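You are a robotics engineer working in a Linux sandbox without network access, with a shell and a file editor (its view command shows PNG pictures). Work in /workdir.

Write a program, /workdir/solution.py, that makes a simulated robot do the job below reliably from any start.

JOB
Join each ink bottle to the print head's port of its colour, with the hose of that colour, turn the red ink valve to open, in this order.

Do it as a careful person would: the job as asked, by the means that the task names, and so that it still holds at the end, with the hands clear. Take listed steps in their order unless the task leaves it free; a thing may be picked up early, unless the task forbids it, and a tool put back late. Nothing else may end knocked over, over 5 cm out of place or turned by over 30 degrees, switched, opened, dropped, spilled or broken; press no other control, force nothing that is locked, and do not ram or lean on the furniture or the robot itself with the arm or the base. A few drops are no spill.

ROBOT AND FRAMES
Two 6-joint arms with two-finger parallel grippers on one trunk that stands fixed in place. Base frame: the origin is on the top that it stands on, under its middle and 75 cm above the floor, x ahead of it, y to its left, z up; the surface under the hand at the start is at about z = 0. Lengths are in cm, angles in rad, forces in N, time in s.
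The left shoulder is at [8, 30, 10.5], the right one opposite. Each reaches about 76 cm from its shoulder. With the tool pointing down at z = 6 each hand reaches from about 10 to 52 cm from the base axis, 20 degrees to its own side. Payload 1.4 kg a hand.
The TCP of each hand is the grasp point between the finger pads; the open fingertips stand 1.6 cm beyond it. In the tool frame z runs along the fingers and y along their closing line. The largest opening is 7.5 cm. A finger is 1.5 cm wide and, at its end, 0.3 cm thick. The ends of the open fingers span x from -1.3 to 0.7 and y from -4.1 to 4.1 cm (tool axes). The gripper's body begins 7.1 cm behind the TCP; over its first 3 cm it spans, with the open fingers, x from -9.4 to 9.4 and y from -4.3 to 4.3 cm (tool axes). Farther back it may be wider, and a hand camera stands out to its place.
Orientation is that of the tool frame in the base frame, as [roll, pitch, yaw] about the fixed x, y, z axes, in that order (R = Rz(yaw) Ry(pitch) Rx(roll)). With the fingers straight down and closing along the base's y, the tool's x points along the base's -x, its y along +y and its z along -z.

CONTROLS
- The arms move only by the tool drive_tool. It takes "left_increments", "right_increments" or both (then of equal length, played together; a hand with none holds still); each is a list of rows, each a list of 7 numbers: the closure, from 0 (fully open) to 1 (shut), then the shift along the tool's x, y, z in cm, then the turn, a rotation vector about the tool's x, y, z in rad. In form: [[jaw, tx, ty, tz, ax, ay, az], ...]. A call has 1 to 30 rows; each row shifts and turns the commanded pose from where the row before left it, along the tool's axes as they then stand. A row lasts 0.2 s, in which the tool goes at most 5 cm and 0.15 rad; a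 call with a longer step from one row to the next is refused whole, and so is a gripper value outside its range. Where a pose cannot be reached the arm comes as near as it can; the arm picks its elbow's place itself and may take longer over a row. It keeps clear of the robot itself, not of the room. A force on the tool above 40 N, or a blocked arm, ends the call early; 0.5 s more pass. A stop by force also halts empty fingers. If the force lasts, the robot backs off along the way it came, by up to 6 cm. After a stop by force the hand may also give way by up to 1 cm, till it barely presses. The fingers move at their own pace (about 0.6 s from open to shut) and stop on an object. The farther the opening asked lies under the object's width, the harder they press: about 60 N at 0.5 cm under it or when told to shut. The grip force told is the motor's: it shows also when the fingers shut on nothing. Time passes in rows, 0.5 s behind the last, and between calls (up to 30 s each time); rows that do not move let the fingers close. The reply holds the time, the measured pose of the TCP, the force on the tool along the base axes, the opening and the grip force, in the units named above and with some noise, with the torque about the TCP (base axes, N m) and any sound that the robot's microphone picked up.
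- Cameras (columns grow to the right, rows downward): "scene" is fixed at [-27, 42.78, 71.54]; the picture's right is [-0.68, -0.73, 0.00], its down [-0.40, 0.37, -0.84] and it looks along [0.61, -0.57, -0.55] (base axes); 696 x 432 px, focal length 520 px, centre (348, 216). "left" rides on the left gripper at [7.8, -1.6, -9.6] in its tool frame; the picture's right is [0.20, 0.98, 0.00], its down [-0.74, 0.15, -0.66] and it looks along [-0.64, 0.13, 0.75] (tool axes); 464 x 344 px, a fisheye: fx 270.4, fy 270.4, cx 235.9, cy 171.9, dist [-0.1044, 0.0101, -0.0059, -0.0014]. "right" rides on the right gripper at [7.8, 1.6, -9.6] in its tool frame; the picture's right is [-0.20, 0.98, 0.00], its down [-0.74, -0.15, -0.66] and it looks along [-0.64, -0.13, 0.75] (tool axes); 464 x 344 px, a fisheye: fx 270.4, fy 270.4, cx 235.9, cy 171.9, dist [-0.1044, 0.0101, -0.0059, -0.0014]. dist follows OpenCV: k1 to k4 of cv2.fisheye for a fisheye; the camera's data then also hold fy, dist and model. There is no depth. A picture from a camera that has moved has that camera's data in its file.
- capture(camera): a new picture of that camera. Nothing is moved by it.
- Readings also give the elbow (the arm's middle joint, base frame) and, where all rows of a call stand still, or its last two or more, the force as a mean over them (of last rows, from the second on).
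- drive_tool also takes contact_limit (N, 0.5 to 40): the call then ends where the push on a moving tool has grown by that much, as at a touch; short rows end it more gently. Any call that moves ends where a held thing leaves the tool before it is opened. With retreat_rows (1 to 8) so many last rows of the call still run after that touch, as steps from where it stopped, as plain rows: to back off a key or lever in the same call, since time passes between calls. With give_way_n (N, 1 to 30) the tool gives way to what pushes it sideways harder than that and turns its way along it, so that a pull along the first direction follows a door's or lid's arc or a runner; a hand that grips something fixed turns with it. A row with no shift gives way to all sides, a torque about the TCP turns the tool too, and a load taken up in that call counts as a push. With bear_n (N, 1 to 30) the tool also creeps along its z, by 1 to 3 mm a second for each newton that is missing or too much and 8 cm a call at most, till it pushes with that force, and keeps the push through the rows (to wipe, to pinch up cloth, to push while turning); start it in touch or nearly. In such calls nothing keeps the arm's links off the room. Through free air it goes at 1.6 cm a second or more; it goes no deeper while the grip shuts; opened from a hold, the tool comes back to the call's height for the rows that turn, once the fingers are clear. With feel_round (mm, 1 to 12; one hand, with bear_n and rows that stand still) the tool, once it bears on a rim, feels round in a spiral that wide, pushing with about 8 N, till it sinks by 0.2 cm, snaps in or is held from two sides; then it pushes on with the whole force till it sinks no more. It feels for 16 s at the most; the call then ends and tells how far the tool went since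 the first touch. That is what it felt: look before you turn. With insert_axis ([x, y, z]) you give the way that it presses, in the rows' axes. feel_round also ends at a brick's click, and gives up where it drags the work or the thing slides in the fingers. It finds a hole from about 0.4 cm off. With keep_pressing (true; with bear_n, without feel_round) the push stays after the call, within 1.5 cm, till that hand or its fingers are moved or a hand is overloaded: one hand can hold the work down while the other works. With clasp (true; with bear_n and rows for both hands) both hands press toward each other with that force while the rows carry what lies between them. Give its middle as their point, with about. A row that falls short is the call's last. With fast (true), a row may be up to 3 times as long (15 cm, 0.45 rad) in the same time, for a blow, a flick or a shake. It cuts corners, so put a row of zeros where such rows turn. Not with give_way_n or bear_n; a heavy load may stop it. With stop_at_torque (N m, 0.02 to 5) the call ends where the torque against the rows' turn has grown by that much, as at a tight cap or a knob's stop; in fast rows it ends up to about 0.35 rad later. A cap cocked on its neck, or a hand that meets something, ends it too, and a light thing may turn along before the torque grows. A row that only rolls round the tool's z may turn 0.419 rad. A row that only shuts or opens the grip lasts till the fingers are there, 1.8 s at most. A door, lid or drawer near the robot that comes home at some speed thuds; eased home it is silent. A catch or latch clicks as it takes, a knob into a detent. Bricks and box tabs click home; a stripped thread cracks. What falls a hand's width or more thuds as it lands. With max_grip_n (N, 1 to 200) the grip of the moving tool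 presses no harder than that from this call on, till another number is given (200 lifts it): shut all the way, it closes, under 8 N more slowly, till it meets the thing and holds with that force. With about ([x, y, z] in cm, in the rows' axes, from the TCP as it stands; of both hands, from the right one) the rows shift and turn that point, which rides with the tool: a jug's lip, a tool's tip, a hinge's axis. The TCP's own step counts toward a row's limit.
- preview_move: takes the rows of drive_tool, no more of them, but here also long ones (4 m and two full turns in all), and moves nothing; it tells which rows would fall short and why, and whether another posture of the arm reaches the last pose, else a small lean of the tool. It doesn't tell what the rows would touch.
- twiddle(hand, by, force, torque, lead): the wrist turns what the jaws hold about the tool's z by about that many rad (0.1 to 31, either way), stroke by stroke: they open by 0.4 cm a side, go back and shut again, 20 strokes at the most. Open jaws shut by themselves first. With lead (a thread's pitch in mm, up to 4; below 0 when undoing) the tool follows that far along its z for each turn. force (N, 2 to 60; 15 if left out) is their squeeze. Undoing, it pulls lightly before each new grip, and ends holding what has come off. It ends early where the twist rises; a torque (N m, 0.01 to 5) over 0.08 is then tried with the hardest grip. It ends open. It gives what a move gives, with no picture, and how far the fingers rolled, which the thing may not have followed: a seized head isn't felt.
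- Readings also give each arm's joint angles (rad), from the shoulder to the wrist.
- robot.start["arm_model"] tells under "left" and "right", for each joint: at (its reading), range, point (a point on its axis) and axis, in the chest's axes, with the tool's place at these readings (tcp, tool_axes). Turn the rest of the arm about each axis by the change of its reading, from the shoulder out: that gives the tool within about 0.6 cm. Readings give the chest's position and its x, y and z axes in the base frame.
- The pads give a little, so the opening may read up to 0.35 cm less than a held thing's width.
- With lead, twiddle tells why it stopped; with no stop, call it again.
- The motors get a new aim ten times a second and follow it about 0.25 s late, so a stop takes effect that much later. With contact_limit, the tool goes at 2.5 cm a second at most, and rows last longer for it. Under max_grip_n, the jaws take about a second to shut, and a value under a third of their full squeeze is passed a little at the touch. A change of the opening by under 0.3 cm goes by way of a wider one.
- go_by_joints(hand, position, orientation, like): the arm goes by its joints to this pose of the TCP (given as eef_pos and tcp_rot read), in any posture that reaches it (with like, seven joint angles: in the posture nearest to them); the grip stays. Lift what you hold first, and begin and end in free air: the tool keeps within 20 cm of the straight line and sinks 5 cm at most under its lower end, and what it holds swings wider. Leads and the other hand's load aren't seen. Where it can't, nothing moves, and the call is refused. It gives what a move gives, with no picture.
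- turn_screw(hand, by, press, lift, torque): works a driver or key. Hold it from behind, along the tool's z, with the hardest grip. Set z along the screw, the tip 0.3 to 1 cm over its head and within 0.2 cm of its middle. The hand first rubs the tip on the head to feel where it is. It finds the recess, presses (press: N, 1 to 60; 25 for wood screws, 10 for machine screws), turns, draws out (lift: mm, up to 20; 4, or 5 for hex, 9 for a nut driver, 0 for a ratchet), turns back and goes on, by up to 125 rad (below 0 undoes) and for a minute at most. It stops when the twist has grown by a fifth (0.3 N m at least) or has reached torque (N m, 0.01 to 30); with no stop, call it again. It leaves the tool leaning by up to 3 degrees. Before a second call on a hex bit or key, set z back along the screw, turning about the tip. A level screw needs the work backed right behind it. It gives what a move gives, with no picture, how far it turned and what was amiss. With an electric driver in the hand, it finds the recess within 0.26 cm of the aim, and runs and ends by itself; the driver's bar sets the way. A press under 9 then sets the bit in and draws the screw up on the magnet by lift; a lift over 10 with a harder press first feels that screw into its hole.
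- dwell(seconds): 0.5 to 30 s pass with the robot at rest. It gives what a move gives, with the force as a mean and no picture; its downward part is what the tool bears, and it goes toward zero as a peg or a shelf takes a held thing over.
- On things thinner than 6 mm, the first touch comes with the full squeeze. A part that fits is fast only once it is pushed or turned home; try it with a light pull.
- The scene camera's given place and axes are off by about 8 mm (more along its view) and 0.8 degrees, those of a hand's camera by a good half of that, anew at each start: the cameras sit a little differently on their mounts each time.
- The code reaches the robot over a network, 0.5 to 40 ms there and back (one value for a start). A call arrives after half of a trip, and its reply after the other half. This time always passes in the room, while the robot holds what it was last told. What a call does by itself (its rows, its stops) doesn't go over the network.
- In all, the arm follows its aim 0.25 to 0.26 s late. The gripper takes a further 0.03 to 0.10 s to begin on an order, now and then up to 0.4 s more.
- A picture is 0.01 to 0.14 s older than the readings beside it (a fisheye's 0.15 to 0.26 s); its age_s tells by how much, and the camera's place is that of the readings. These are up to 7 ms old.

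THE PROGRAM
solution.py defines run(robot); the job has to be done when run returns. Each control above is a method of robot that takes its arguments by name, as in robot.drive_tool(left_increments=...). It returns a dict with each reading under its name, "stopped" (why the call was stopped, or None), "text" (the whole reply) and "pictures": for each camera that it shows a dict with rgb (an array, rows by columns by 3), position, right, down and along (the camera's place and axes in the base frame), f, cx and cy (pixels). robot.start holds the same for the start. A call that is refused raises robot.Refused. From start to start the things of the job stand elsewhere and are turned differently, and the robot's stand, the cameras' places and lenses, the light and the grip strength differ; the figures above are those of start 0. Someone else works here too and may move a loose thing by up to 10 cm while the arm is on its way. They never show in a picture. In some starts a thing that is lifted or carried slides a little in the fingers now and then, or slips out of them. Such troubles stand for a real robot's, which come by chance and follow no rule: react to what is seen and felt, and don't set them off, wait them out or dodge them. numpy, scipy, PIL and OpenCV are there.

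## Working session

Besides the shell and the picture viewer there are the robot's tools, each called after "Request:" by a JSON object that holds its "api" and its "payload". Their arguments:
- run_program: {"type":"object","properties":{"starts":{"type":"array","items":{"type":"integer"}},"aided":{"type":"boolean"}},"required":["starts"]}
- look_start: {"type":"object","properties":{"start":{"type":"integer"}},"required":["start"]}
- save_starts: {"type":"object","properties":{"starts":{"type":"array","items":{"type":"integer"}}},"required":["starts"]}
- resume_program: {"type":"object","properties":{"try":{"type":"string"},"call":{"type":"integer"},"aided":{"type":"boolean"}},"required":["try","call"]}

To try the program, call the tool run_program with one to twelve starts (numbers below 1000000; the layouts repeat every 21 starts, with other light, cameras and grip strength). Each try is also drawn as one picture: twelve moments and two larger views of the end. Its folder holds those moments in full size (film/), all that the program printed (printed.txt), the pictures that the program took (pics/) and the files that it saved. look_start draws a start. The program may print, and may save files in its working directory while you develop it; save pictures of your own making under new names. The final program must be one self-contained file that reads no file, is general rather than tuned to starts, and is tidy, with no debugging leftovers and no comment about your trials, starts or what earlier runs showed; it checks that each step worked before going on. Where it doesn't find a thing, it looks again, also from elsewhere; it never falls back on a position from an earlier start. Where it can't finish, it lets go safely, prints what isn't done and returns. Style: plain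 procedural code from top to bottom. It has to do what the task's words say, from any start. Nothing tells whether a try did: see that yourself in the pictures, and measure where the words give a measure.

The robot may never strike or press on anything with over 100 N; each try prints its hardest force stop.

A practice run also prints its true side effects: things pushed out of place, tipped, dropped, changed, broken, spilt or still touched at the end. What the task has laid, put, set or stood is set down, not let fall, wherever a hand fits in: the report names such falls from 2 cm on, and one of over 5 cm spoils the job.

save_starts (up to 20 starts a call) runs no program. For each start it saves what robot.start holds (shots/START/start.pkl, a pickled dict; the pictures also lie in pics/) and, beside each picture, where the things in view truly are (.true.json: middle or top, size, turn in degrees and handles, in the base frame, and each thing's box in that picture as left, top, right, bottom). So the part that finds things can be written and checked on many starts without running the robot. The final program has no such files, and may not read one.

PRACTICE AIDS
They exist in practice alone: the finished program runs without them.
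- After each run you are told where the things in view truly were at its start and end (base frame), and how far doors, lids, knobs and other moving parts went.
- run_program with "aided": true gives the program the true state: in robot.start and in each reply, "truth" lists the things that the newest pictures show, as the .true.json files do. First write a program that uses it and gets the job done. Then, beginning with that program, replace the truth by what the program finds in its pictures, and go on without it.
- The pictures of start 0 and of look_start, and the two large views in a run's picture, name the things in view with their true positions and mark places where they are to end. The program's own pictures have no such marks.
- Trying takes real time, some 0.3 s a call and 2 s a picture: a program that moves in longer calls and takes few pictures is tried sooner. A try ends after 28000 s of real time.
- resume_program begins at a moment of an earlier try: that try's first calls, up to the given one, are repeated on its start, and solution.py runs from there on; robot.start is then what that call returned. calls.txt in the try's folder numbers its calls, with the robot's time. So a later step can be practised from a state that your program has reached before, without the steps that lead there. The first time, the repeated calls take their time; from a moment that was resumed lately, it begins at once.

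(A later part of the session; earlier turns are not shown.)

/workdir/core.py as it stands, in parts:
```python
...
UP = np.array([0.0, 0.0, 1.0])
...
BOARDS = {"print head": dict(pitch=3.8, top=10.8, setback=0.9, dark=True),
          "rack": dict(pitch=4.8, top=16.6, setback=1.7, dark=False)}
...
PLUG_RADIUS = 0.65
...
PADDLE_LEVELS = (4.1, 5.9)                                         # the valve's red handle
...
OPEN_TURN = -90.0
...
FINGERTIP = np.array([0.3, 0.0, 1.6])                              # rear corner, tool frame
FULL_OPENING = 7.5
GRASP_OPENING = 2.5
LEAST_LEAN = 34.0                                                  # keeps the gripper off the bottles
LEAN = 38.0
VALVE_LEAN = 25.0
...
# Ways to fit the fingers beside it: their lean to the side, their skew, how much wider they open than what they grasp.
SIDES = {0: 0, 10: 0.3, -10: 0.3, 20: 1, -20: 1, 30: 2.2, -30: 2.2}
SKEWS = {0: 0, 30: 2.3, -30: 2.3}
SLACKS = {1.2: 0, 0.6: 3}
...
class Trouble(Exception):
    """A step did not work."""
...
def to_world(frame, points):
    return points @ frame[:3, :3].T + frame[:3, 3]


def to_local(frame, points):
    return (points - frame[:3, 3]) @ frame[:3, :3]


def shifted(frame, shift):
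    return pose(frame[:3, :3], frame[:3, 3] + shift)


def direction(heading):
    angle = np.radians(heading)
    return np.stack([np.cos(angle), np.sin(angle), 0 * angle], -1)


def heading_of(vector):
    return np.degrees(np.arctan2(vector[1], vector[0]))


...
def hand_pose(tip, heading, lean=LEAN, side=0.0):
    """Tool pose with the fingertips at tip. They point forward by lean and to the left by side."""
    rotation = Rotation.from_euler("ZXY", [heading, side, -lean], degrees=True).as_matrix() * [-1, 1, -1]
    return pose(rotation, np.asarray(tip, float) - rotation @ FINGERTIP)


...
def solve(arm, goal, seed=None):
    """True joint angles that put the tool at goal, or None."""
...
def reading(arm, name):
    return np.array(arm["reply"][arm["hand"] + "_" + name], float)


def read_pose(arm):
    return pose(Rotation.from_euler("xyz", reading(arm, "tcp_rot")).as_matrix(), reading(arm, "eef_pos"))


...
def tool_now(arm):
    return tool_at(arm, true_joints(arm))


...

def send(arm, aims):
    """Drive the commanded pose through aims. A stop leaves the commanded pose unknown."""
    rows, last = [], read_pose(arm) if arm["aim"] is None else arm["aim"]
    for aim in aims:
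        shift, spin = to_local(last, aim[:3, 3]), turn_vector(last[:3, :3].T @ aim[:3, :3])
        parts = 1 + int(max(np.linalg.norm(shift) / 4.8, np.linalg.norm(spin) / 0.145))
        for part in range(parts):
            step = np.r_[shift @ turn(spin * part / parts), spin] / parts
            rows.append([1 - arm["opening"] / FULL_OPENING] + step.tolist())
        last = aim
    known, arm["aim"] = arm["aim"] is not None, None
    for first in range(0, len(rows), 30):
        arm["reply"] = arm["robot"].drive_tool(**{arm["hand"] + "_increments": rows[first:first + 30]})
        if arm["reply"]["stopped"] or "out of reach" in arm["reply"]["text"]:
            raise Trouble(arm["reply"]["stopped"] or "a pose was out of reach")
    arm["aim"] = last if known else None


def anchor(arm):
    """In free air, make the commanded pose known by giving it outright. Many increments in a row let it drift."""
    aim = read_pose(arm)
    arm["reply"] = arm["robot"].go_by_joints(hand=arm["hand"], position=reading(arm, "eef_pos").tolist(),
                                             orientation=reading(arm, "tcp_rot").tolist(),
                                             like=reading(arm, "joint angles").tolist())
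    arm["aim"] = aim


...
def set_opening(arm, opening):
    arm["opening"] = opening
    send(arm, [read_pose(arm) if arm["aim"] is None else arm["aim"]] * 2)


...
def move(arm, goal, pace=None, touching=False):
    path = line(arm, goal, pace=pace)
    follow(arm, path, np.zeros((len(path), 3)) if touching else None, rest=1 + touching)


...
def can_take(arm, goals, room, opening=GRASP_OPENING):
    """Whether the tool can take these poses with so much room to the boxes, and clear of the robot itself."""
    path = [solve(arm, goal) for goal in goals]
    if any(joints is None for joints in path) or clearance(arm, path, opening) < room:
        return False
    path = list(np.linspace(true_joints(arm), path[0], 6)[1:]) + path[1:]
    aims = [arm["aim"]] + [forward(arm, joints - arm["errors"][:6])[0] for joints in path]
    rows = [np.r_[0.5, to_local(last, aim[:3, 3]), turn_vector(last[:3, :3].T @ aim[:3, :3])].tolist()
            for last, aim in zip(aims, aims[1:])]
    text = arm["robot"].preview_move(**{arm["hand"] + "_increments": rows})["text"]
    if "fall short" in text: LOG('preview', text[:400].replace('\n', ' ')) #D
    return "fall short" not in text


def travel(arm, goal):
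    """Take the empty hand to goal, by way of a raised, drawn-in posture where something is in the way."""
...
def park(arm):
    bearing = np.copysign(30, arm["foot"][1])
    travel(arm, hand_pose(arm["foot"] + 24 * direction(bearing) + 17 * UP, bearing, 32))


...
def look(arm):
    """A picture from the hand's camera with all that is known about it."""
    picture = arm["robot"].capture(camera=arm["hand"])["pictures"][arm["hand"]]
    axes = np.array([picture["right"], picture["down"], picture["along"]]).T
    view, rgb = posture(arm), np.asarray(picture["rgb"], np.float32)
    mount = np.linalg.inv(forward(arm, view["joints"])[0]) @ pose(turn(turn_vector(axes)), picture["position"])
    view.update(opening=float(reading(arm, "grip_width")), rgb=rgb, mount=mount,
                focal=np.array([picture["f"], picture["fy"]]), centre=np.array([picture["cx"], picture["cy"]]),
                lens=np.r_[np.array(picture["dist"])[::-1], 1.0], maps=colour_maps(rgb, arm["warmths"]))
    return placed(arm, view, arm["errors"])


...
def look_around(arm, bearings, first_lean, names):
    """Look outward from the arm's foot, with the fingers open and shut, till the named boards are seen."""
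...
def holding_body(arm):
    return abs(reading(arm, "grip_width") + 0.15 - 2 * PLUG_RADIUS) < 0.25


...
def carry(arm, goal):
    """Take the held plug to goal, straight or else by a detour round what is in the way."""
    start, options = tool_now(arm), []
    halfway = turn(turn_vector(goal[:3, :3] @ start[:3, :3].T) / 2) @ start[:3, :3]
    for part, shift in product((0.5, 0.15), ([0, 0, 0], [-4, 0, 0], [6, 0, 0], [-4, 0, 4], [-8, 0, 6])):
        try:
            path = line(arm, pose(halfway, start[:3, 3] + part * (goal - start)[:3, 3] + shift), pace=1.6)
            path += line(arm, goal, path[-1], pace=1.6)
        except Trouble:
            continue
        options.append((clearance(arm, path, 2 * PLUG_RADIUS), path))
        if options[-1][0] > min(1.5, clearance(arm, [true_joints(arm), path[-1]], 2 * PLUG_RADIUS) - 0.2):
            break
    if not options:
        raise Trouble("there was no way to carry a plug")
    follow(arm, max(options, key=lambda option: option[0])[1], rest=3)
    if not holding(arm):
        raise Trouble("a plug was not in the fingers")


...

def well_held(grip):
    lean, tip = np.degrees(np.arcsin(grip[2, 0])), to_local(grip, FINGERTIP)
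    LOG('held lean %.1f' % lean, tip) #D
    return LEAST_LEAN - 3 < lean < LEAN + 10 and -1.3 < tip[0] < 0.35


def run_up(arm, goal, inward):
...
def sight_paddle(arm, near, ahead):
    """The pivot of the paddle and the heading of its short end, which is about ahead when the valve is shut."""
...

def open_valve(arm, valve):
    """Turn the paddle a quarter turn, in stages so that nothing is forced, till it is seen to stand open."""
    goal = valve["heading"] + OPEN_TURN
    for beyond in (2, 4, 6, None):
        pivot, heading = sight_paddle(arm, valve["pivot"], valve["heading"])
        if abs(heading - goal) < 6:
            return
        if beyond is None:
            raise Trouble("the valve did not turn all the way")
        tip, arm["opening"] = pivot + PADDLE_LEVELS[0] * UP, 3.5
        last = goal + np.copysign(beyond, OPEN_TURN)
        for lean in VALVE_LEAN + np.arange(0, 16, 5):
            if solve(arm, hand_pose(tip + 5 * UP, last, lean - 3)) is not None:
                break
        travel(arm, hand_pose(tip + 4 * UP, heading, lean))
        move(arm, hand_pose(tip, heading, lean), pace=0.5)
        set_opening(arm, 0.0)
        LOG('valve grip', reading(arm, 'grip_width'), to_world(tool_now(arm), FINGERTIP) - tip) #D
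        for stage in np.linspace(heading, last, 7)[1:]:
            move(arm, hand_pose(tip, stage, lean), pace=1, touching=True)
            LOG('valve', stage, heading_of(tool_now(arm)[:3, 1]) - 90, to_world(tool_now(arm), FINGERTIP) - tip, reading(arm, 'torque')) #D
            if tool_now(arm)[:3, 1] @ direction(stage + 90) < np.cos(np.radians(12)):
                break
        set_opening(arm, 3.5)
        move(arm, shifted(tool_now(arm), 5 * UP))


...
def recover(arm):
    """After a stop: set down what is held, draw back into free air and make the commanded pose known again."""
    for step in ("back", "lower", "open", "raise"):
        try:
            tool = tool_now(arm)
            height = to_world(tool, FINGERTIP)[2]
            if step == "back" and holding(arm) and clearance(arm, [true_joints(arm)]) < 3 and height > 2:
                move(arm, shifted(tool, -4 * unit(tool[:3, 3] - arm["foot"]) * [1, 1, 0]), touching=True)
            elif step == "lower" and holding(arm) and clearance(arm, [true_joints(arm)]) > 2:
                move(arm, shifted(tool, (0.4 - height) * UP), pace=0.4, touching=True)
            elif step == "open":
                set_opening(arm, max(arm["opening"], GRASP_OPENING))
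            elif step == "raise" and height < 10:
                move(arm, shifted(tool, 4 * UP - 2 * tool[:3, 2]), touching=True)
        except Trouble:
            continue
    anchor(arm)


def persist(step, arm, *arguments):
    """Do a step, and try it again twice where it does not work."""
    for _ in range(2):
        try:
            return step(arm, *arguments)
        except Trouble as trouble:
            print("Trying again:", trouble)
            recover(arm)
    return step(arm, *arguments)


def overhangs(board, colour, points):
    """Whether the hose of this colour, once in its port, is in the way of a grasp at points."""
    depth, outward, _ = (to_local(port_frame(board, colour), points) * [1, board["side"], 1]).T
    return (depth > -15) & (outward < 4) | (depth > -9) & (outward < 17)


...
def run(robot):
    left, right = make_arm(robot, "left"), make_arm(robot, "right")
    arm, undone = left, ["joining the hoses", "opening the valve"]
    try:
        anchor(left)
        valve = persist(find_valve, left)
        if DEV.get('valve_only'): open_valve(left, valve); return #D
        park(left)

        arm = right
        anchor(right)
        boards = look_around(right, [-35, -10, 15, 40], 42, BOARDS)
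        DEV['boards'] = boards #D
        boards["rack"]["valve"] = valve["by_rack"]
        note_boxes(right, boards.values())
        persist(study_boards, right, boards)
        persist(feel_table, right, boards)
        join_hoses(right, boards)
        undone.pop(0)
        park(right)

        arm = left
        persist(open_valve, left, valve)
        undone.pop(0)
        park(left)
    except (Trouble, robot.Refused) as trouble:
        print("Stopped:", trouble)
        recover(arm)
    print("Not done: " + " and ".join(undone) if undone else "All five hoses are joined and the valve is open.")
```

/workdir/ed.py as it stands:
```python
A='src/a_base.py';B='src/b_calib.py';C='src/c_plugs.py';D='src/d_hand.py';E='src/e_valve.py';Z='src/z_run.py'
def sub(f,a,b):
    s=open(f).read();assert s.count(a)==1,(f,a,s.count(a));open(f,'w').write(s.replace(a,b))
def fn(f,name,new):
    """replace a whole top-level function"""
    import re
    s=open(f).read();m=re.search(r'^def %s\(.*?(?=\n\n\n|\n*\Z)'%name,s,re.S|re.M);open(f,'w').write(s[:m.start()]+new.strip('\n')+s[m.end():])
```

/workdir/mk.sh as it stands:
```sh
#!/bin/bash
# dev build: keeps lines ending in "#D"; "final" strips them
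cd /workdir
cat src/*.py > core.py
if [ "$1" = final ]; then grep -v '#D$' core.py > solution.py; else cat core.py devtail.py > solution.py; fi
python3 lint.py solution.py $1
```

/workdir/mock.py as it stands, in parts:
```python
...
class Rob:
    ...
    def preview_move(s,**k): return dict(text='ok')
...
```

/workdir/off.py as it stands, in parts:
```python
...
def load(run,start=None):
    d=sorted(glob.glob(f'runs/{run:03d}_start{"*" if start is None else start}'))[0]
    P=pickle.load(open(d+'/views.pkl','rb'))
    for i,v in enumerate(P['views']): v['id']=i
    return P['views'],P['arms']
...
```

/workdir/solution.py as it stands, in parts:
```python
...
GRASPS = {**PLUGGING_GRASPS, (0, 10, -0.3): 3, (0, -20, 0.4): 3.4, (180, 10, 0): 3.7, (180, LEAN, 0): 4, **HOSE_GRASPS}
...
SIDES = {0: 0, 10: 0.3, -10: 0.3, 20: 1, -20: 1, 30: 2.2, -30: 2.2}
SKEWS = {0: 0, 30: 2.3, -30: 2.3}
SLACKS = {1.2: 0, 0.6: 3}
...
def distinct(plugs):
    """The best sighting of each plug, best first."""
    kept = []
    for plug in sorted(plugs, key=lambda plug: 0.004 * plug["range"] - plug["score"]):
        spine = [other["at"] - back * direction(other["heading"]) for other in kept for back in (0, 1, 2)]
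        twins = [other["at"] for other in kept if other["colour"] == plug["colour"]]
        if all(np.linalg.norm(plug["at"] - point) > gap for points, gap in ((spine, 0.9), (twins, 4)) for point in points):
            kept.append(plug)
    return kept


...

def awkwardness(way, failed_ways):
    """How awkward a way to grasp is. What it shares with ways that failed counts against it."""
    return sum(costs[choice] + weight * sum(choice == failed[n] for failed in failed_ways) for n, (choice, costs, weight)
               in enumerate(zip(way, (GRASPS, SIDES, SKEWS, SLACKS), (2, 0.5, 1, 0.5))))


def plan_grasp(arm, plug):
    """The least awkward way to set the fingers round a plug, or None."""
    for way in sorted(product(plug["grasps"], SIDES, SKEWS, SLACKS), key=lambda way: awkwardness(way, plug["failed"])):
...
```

```bash
cd /workdir; cp -r src src_027; python3 summ.py 27 | sed 's/,38.0//; s/,1.2)/)/' | grep -v "SNAP | DONE" | cut -c1-260; grep -h -B3 "left the tool" runs/027*/dev.txt | grep -v PRINT | cut -c1-220
```

```text
runs/027_start210017/dev.txt
  v47 pin (45 -54 285) .00 U(0,0,.4,30) [-.05 .41 .91] .0 | the fingers missed a plug
  v56 pin (46 -54 288) .15 U(30,0,.8,20)
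  v57 pin (46 -54 289) .05 U(30,0,.4,10)
  v58 pin (46 -54 287) .03 U(30,0,.8,10) [-.38 .26 .92] .94 L34.5 | reply ['stopped in row 12 (right hand): the held t | stopped in row 12 (right hand): the held thing lef
  v92 blu (12 -41 263) .45 U(-30,0,.4,-20)
  v93 blu (12 -41 264) .13 U(0,0,.4,-20) [-.28 .2 .39] 1.15 L36.5 T[-.02 -.04 -.03]90 SNAP
  v99 pin (41 6 44) .08
  v100 pin (41 6 44) .09 U(0,0,.8,0) [-.74 .1 .07] 1.13 L38.2 T[-.05 .05 .11]90 SNAP
runs/027_start315012/dev.txt
  v71 yel (12 -40 262) .00 U(30,0,-20,.4,0)
  v72 yel (11 -40 262) .11 U(0,0,.4,-20) [-.34 .1 .58] 1.15 L37.4 T[-.11 .15 -.02]89 SNAP | reply ["right hand out of reach, approached as far | a pose was out of reach
  v96 yel (19 2 98) .00 [-.26 . .13] 1.12 L38.3 T[ .11 -.04 -.09]91 SNAP | no plug was found within reach
runs/027_start420019/dev.txt
  v65 gre (16 -40 265) .00 U(0,0,.4,-10)
  v66 gre (16 -40 265) .00 [-.4 -.33 -.04] 1.16 L37.5 T[-.02 .03 . ]90 SNAP | no plug was found within reach+
  v88 blu (30 -38 276) .26 [-.25 .18 .45] 1.16 L40.5 T[ .97 .22 -.33]91 MISS L40.5 T[ .48 .17 -.03]93 SNAP
  v96 pin (43 6 103) .22 U(0,0,.4,-30) [-.16 .06 .89] .95 L37.3 | reply ['stopped in row 5 (right hand): the held th | stopped in row 5 (right hand): the held thing left
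  v118 bla (17 2 118) .00 [-.42 -.08 .03] 1.12 L37.8 T[ .06 -.04 -.07]90 SNAP | reply ["right hand out of reach, approached as far | a pose was out of reach
  v135 yel (25 -2 87) .00 [-.37 .01 .02] 1.12 L38.1 T[-.13 -.05 .07]90 SNAP | reply ["right hand out of reach, approached as far | a pose was out of reach | check print head {'black': .03, 'blue': .15, 'pink': .06, 'yellow': .01, 'grey': .02} | DONE | 830s rea
runs/027_start525020/dev.txt
  v53 bla (41 -55 269) .00 U(0,0,.4,20) [-.47 -.15 .44] 1.13 L36.0 T[-.05 -.05 . ]89 SNAP
  v65 blu (21 -44 265) .00 [-.37 -.1 .03] 1.15 L37.9 T[. .06 .13]90 SNAP | no plug was found within reach
  v91 bla (41 4 93) .01 U(0,0,.4,-20) [-.38 -.05 .46] 1.13 L37.7 T[ .11 -.04 -.05]91 SNAP
runs/027_start630008/dev.txt
  v53 pin (45 -55 274) .11 U(30,0,.4,10) [-.24 .21 .44] 1.15 L35.8 T[-.03 -.02 -.04]88 SNAP
  v71 yel (13 -43 271) .09 U(0,0,.4,-20)
  v72 yel (13 -43 269) .00 U(0,0,.4,-10) [-.29 .04 .18] 1.15 L36.5 T[ .02 .06 -. ]89 SNAP
  v78 pin (44 5 81) .09 U(0,0,4.2,-20) [-3.98 .03 .27] .22 | put down [33.39 5.25
runs/027_start735011/dev.txt
  v71 blu (19 -37 271) .03 U(0,0,.4,-10) [-.45 .26 .31] 1.12 L38.1 T[.26 .06 .11]91 SNAP
  v77 pin (41 13 91) .00
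  v78 pin (42 13 90) .02 U(0,0,.4,-10) [-.25 -.17 .39] 1.15 L36.7 | put down [34.86 7.25
  v83 bla (47 2 67) .10 U(0,0,.4,-10)
  v84 bla (47 2 67) .38 U(0,0,.4,-30)
  v85 bla (47 2 68) .07 U(0,0,.4,-10) [-.36 .09 .37] 1.12 L38.1 T[ .04 -.19 .02]90 SNAP
runs/027_start840006/dev.txt
  v77 blu (42 -3 90) .13 U(0,0,.4,-20) [-.28 .07 .35] 1.13 L39.2 T[ .04 .06 -.01]90 SNAP
runs/027_start99981/dev.txt
  v47 pin (45 -57 278) .00 U(30,0,.4,0) [-.41 -.1 .22] 1.12 L38.3 T[.17 .12 .02]91 SNAP
  v77 pin (43 5 48) .00 U(0,0,.4,-10) [-.25 .08 .27] 1.12 L37.9 T[-.09 -.07 -.03]90 SNAP
[c179 v59 257s] grip [ 0.09  0.12  0.14  7.05 -8.07] edges 1.25 collar 1.67
[c179 v59 257s]   truth-mine [0.06 0.   0.07] tilt 89 mine -1.2
[c179 v59 257s] held lean 34.5 [-0.35  0.04  0.19]
[c180 v59 260s] reply ['stopped in row 12 (right hand): the held thing left the tool; the commanded pose is now the measured one']
--
[c312 v97 504s] grip [-0.15 -0.08 -0.12 -1.57  0.75] edges 1.13 collar 1.79
[c312 v97 504s]   truth-mine [ 0.08  0.08 -0.  ] tilt 93 mine 1.4
[c312 v97 504s] held lean 37.3 [0.05 0.03 0.27]
[c313 v97 506s] reply ['stopped in row 5 (right hand): the held thing left the tool; the commanded pose is now the measured one']
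```

```bash
cd /workdir && grep -h "held lean" runs/02[67]*/dev.txt | sed 's/.*\[//; s/\]//' | awk '{print $3}' | sort -g | tail -14 | tr '\n' ' '; grep -h "\] shut" runs/02[367]*/dev.txt | awk '{print $NF}' | sort -g | uniq -c | tr -s ' \n' ' '; python3 - <<'E'
from ed import *
sub(A,'30: 2.2, -30: 2.2}','30: 3.6, -30: 3.6}')
sub(A,'SKEWS = {0: 0, 30: 2.3, -30: 2.3}','SKEWS = {0: 0, 30: 2, -30: 2}')
sub(A,'''def send(arm, aims):
    """Drive the commanded pose through aims. A stop leaves the commanded pose unknown."""
    rows, last = [], read_pose(arm) if arm["aim"] is None else arm["aim"]
''','''def commanded_pose(arm):
    return read_pose(arm) if arm["aim"] is None else arm["aim"]


def ask(arm, control, **arguments):
    try:
        return getattr(arm["robot"], control)(**arguments)
    except arm["robot"].Refused as refusal:
        raise Trouble(refusal) from refusal


def send(arm, aims):
    """Drive the commanded pose through aims. A stop leaves the commanded pose unknown."""
    rows, last = [], commanded_pose(arm)
''')
sub(A,'arm["robot"].drive_tool(**{','ask(arm, "drive_tool", **{')
sub(A,'''    arm["reply"] = arm["robot"].go_by_joints(hand=arm["hand"], position=reading(arm, "eef_pos").tolist(),
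                                             orientation=reading(arm, "tcp_rot").tolist(),
                                             like=reading(arm, "joint angles").tolist())
''','''    arm["reply"] = ask(arm, "go_by_joints", hand=arm["hand"], position=reading(arm, "eef_pos").tolist(),
                       orientation=reading(arm, "tcp_rot").tolist(), like=reading(arm, "joint angles").tolist())
''')
sub(A,'send(arm, [read_pose(arm) if arm["aim"] is None else arm["aim"]] * 2)','send(arm, [commanded_pose(arm)] * 2)')
sub(A,'aims = [arm["aim"]] + [','aims = [commanded_pose(arm)] + [')
sub(A,'''    text = arm["robot"].preview_move(**{arm["hand"] + "_increments": rows})["text"]
    if "fall short" in text: LOG('preview', text[:400].replace('\\n', ' ')) #D
    return "fall short" not in text
''','''    return "fall short" not in ask(arm, "preview_move", **{arm["hand"] + "_increments": rows})["text"]
''')
sub(A,'arm["robot"].capture(camera=arm["hand"])','ask(arm, "capture", camera=arm["hand"])')
sub(D,'''def well_held(grip):
    lean, tip = np.degrees(np.arcsin(grip[2, 0])), to_local(grip, FINGERTIP)
    LOG('held lean %.1f' % lean, tip) #D
    return LEAST_LEAN - 3 < lean < LEAN + 10 and -1.3 < tip[0] < 0.35
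''','''def well_held(grip):
    """Whether the fingers lean as they should, leave the plug's front free and reach down past its axis."""
    lean, tip = np.degrees(np.arcsin(grip[2, 0])), to_local(grip, FINGERTIP)
    LOG('held lean %.1f' % lean, tip) #D
    return LEAST_LEAN - 3 < lean < LEAN + 10 and -1.3 < tip[0] < 0.35 and tip[2] < 0.1
''')
sub(D,'''    return abs(reading(arm, "grip_width") + 0.15 - 2 * PLUG_RADIUS) < 0.25''','''    """The pads give a little, so the opening reads just under the plug's width."""
    return -0.32 < reading(arm, "grip_width") - 2 * PLUG_RADIUS < 0.1''')
sub(Z,'(depth > -15) & (outward < 4)','(depth > -16) & (outward < 4)')
sub(Z,'''    for step in ("back", "lower", "open", "raise"):''','''    for step in ("back", "lower", "open", "raise", "anchor"):''')
sub(Z,'''        except Trouble:
            continue
    anchor(arm)
''','''            elif step == "anchor":
                anchor(arm)
        except Trouble:
            continue
''')
sub(Z,'boards = look_around(right, [-35, -10, 15, 40], 42, BOARDS)','boards = persist(look_around, right, [-35, -10, 15, 40], 42, BOARDS)')
sub(Z,'except (Trouble, robot.Refused) as trouble:','except Trouble as trouble:')
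s=open(Z).read().replace('        park(left)','        persist(park, left)').replace('        park(right)','        persist(park, right)');open(Z,'w').write(s)
fn(E,'open_valve','''
def turn_paddle(arm, pivot, heading, last):
    """Grasp the paddle and turn it to the last heading, in stages so that nothing is forced."""
    anchor(arm)
    tip, arm["opening"] = pivot + PADDLE_LEVELS[0] * UP, PADDLE_OPENING
    for lean in VALVE_LEAN + np.arange(0, 16, 5):
        if solve(arm, hand_pose(tip + 5 * UP, last, lean - 3)) is not None:
            break
    travel(arm, hand_pose(tip + 4 * UP, heading, lean))
    move(arm, hand_pose(tip, heading, lean), pace=0.5)
    try:
        set_opening(arm, 0.0)
        LOG('valve grip', reading(arm, 'grip_width'), to_world(tool_now(arm), FINGERTIP) - tip) #D
        for stage in np.linspace(heading, last, 7)[1:]:
            move(arm, hand_pose(tip, stage, lean), pace=1, touching=True)
            LOG('valve', stage, heading_of(tool_now(arm)[:3, 1]) - 90, to_world(tool_now(arm), FINGERTIP) - tip, reading(arm, 'torque')) #D
            if tool_now(arm)[:3, 1] @ direction(stage + 90) < np.cos(np.radians(12)):
                break
    finally:
        set_opening(arm, PADDLE_OPENING)
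    move(arm, shifted(tool_now(arm), 5 * UP))


def open_valve(arm, valve):
    """Turn the paddle till it is seen to stand open."""
    goal = valve["heading"] + OPEN_TURN
    for beyond in (2, 4, 6, None):
        pivot, heading = sight_paddle(arm, valve["pivot"], valve["heading"])
        if abs(heading - goal) < 6:
            return
        if beyond is None:
            raise Trouble("the valve did not turn all the way")
        turn_paddle(arm, pivot, heading, goal + np.copysign(beyond, OPEN_TURN))
''')
sub(A,'GRASP_OPENING = 2.5\n','GRASP_OPENING = 2.5\nPADDLE_OPENING = 3.5\n')
E
./mk.sh final; grep -h "\] paddle" runs/02[67]*/dev.txt | sed 's/.*paddle \[[^]]*\] //' | awk '{printf "%.0f ", $1}'; grep -h " cal right" runs/02[67]*/dev.txt | grep -o "rms.*n [0-9]*" | awk '{printf "%s/%s ", $2,$6}' | tr ' ' '\n' | awk 'NR%4==0' | tr '\n' ' '
```

```text
-0.27 -0.26 -0.25 -0.24 -0.2 -0.17 -0.16 -0.14 -0.12 -0.09 0.02 0.18 0.19 0.27  2 0.0 1 0.18 1 0.22 1 0.26 2 0.29 2 0.3 1 0.33 1 0.94 1 0.95 1 1.09 2 1.1 1 1.11 43 1.12 55 1.13 6 1.14 77 1.15 79 1.16 1 1.17 1 1.18 1 2.38 unused: [] long: [765, 872]
2 4 -93 2 1 -92 2 1 -92 3 2 -92 3 3 -91 2 2 -92 2 1 -90 5 4 -94 4 2 -93 2 1 -91 2 2 -92 4 5 -93 4 3 -91 1 -1 -93 3 2 -92 2 2 -91 0.30/30 0.38/29 0.37/29 0.29/30 0.30/30 0.31/30 0.37/29 0.36/30 0.30/30 0.30/30 0.30/30 0.37/30 0.32/30 0.54/26 0.29/30 0.31/30 
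```

```bash
cd /workdir && grep -h "\] valve -9" runs/027*/dev.txt | cut -c18-150; python3 - <<'E'
from ed import *
sub(E,'if abs(heading - goal) < 6:','if (goal - heading) * np.sign(OPEN_TURN) < 4:')
sub(C,'''        if all(np.linalg.norm(plug["at"] - point) > gap for points, gap in ((spine, 0.9), (twins, 4)) for point in points):''','''        if all(np.linalg.norm(plug["at"] - at) > gap for points, gap in ((spine, 0.9), (twins, 4)) for at in points):''')
fn(D,'awkwardness','''
def awkwardness(way, failed_ways):
    """How awkward a way to grasp is. What it shares with ways that failed counts against it."""
    total = 0
    for n, (costs, blame) in enumerate(((GRASPS, 2), (SIDES, 0.5), (SKEWS, 1), (SLACKS, 0.5))):
        total += costs[way[n]] + blame * sum(way[n] == failed[n] for failed in failed_ways)
    return total
''')
E
./mk.sh final; wc solution.py; grep -n "DEV\|LOG\|TRUTH\|NOTE\|#D\|open(" solution.py; python3 -m pyflakes solution.py 2>&1 | head -3; python3 - <<'E'
import re
s=open('/workdir/solution.py').read()
for m in re.finditer(r'(\n+)(def |class |# -----)',s):
    prev=s[:m.start()].split('\n')[-1]
    if len(m[1])!=3 and not prev.startswith('#'): print('blank',len(m[1]),s[m.end()-6:m.end()+70].strip()[:90])
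print(repr(s[-80:]))
E
sed -n 1,66p solution.py
```

```text
valve -92.12876074323543 -90.79332294136523 [ 0.06 -0.14 -0.06] [-0.2  -0.02  0.21]
valve -92.71999330967719 -91.14410293343184 [-0.01 -0.09  0.17] [-0.12 -0.03  0.27]
valve -92.23226448978689 -90.78897580784742 [ 0.01 -0.04  0.01] [-0.04 -0.11  0.33]
valve -92.24648445793446 -91.1511062455756 [-0.11 -0.18  0.12] [-0.19 -0.17  0.29]
valve -91.71290702396922 -90.15039838072215 [-0.03  0.09 -0.11] [-0.12 -0.3   0.29]
valve -93.1209854677394 -91.66117261564499 [-0.07 -0.09 -0.  ] [-0.29 -0.51  0.41]
valve -92.31061826654727 -91.17760910955847 [-0.09 -0.3  -0.15] [-0.29 -0.42  0.33]
valve -92.25971404409495 -90.79363575081979 [ 0.    0.13 -0.08] [-0.18 -0.41  0.39]
unused: [] long: []
 1327  8201 67048 solution.py
python3.13: No module named pyflakes
blank 2 ---------------------------------------------------------------- plugs on t
'oin(undone) if undone else "All five hoses are joined and the valve is open.")\n\n'
"""Plug the five ink hoses into the bottle rack and the print head, then open the valve.

Lengths are in cm. Poses are 4 x 4 matrices. Headings and leans are in degrees.
"""
from itertools import combinations, permutations, product

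import cv2
import numpy as np
from scipy.optimize import least_squares
from scipy.spatial.transform import Rotation

COLOURS = ("black", "blue", "pink", "yellow", "grey")
UP = np.array([0.0, 0.0, 1.0])

# The parts. A "board" is the rack or the print head: a box with a row of five ports.
BOARDS = {"print head": dict(pitch=3.8, top=10.8, setback=0.9, dark=True),
          "rack": dict(pitch=4.8, top=16.6, setback=1.7, dark=False)}
BOARD_HEIGHT = 7.0
BOARD_DEPTH = 7.0
PORT_HEIGHT = 4.0
PLUG_RADIUS = 0.65
PLUG_HALF = 1.3
HOSE_RADIUS = 0.25
PIN_END = np.array([2.2, 0.0, 0.0])                                # from a plug's middle
HOSE_REACH = 48.0                                                  # from a port, with some slack
PADDLE_LEVELS = (4.1, 5.9)                                         # the valve's red handle
PADDLE_OFFSET = 0.4                                                # from its middle to its pivot
OPEN_TURN = -90.0

# Arcs of a plug's outline: place along it, radius, angles from its top, 1 or -1 if whiter inside or outside, weight.
OUTLINE = [(-PLUG_HALF, 0.46, np.linspace(-100, 100, 15), 1, 1.0), (-1.7, 0.42, (-100, 100), 1, 1.5),
           (-2.05, 0.38, (-100, 100), 1, 1.5), (-2.5, 0.25, np.linspace(-70, 70, 7), -1, 1.0),
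           (-1.25, 0.64, np.linspace(-130, 130, 20), 0, 0.8), (1.25, 0.65, np.linspace(-40, 40, 9), 0, 1.5)]

# The robot.
JOINTS = [0, 1, 3, 4, 5, 6]
STIFFNESS = np.array([80.0, 80.0, 80.0, 10.0, 10.0, 10.0]) * 100   # N cm per rad
FRICTION = np.radians([0.3, 0.75, 0.8, 0.45, 0.4, 0.35])           # how far a joint trails its aim
AHEAD = np.array([0, 0.43, 1.31, 1.41, 1.57, 0])                   # hand straight ahead, fingers down
FINGERTIP = np.array([0.3, 0.0, 1.6])                              # rear corner, tool frame
FULL_OPENING = 7.5
GRASP_OPENING = 2.5
PADDLE_OPENING = 3.5
LEAST_LEAN = 34.0                                                  # keeps the gripper off the bottles
LEAN = 38.0
VALVE_LEAN = 25.0

# Ways to grasp a plug (turn from its heading, lean, how far behind its middle), each with how awkward it is.
PLUGGING_GRASPS = {(0, LEAN, 0.4): 0, (0, LEAN, 0.8): 1.5}
HOSE_GRASPS = {(0, 20, 3.5): 4.4, (0, LEAN, 4.2): 4.2}
GRASPS = {**PLUGGING_GRASPS, (0, 10, -0.3): 3, (0, -20, 0.4): 3.4, (180, 10, 0): 3.7, (180, LEAN, 0): 4, **HOSE_GRASPS}
# Ways to fit the fingers beside it: their lean to the side, their skew, how much wider they open than what they grasp.
SIDES = {0: 0, 10: 0.3, -10: 0.3, 20: 1, -20: 1, 30: 3.6, -30: 3.6}
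SKEWS = {0: 0, 30: 2, -30: 2}
SLACKS = {1.2: 0, 0.6: 3}
# Where the pin is aimed, from the port's middle, and the steps (depth, force in N) that push it in and free it.
PORT_TRIES = [(0, 0, 0.05), (0, 0, 0.27), (0, 0, -0.17)]
ENTER = [(-0.45, 0), (-0.3, 0), (-0.15, 0), (0, 0), (0.12, 0), (0.25, 0), (0.38, 0)]
PUSH = [(0.43, 2), (0.48, 5), (0.53, 8), (0.6, 11), (0.7, 14), (0.8, 17), (0.9, 18), (0.9, 18), (0.9, 18), (0.9, 12),
        (0.9, 6), (0.9, 2)]
PULL = [(0, 0), (-0.5, 0), (-1, 0), (-1.5, 0), (-2, 0)]

# Fingertip places from which a board is studied: back, left, up, heading, lean, side.
STATIONS = [(11, 0, 10, 0, 40, 0), (11, 5, 7, 55, 30, 0), (9, 0, 7, 0, 36, 22), (5, 0, 4, 0, 36, 0),
            (9, 0, 7, 0, 36, -22), (11, -5, 7, -55, 30, 0), (14, 0, 5, 0, 10, 0)]
```

```bash
cd /workdir && python3 - <<'E'
from ed import *
s=open(A).read().rstrip('\n')+'\n\n\n';open(A,'w').write(s)
s=open(B).read().rstrip('\n')+'\n\n\n';open(B,'w').write(s)
s=open(Z).read().rstrip('\n')+'\n';open(Z,'w').write(s)
import cv2,glob
im=cv2.imread('start0/pics/000_scene.png');print(im.shape);cv2.imwrite('v/a.png',cv2.resize(im,None,fx=2,fy=2,interpolation=cv2.INTER_CUBIC))
E
./mk.sh final; python3 -c "
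import json
T=json.load(open('/workdir/shots/0/pics/000_scene.true.json'));T=T if isinstance(T,list) else T.get('things',T);print([t['name'] for t in T]);print(T[3])"
```

```text
(432, 696, 3)
unused: [] long: []
['yellow ink hose', 'yellow hose plug', 'yellow hose plug', 'grey ink hose', 'grey hose plug', 'grey hose plug', 'blue ink hose', 'blue hose plug', 'blue hose plug', 'black ink hose', 'black hose plug', 'black hose plug', 'pink ink hose', 'pink hose plug', 'pink hose plug', 'red ink valve']
{'name': 'grey ink hose', 'centre': [15.9, -20.2, 0.3], 'corners': [[13.3, -45.7, 0.6], [13.3, -45.7, 0.6], [18.7, 5.2, 0.6], [18.7, 5.2, 0.6]], 'top_z': 0.6, 'box': [331, 281, 492, 376]}
```

View /workdir/v/a.png

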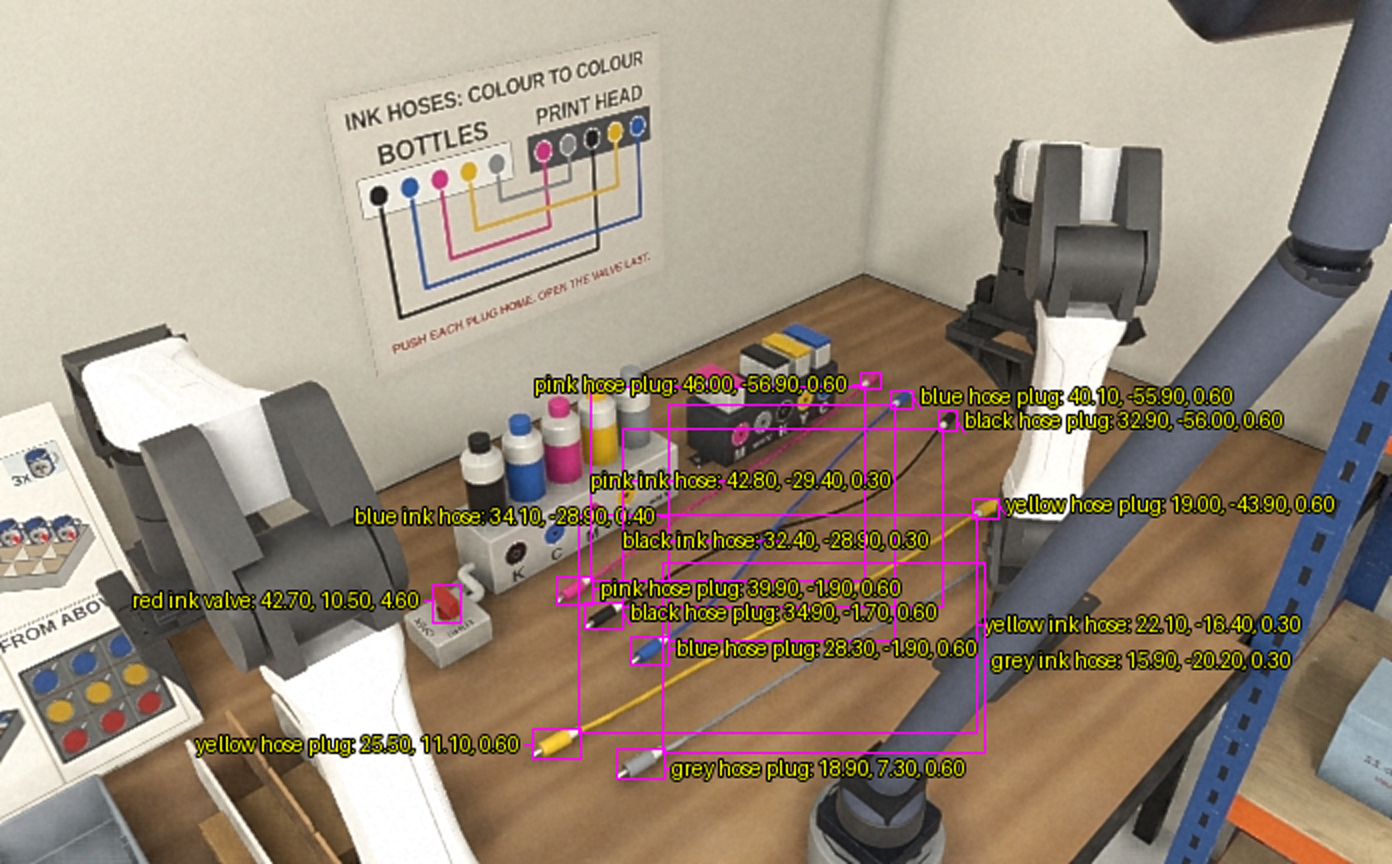

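```bash
cd /workdir && cp solution.py final_028.py && cp -r src src_028
```

```text
(no output)
```

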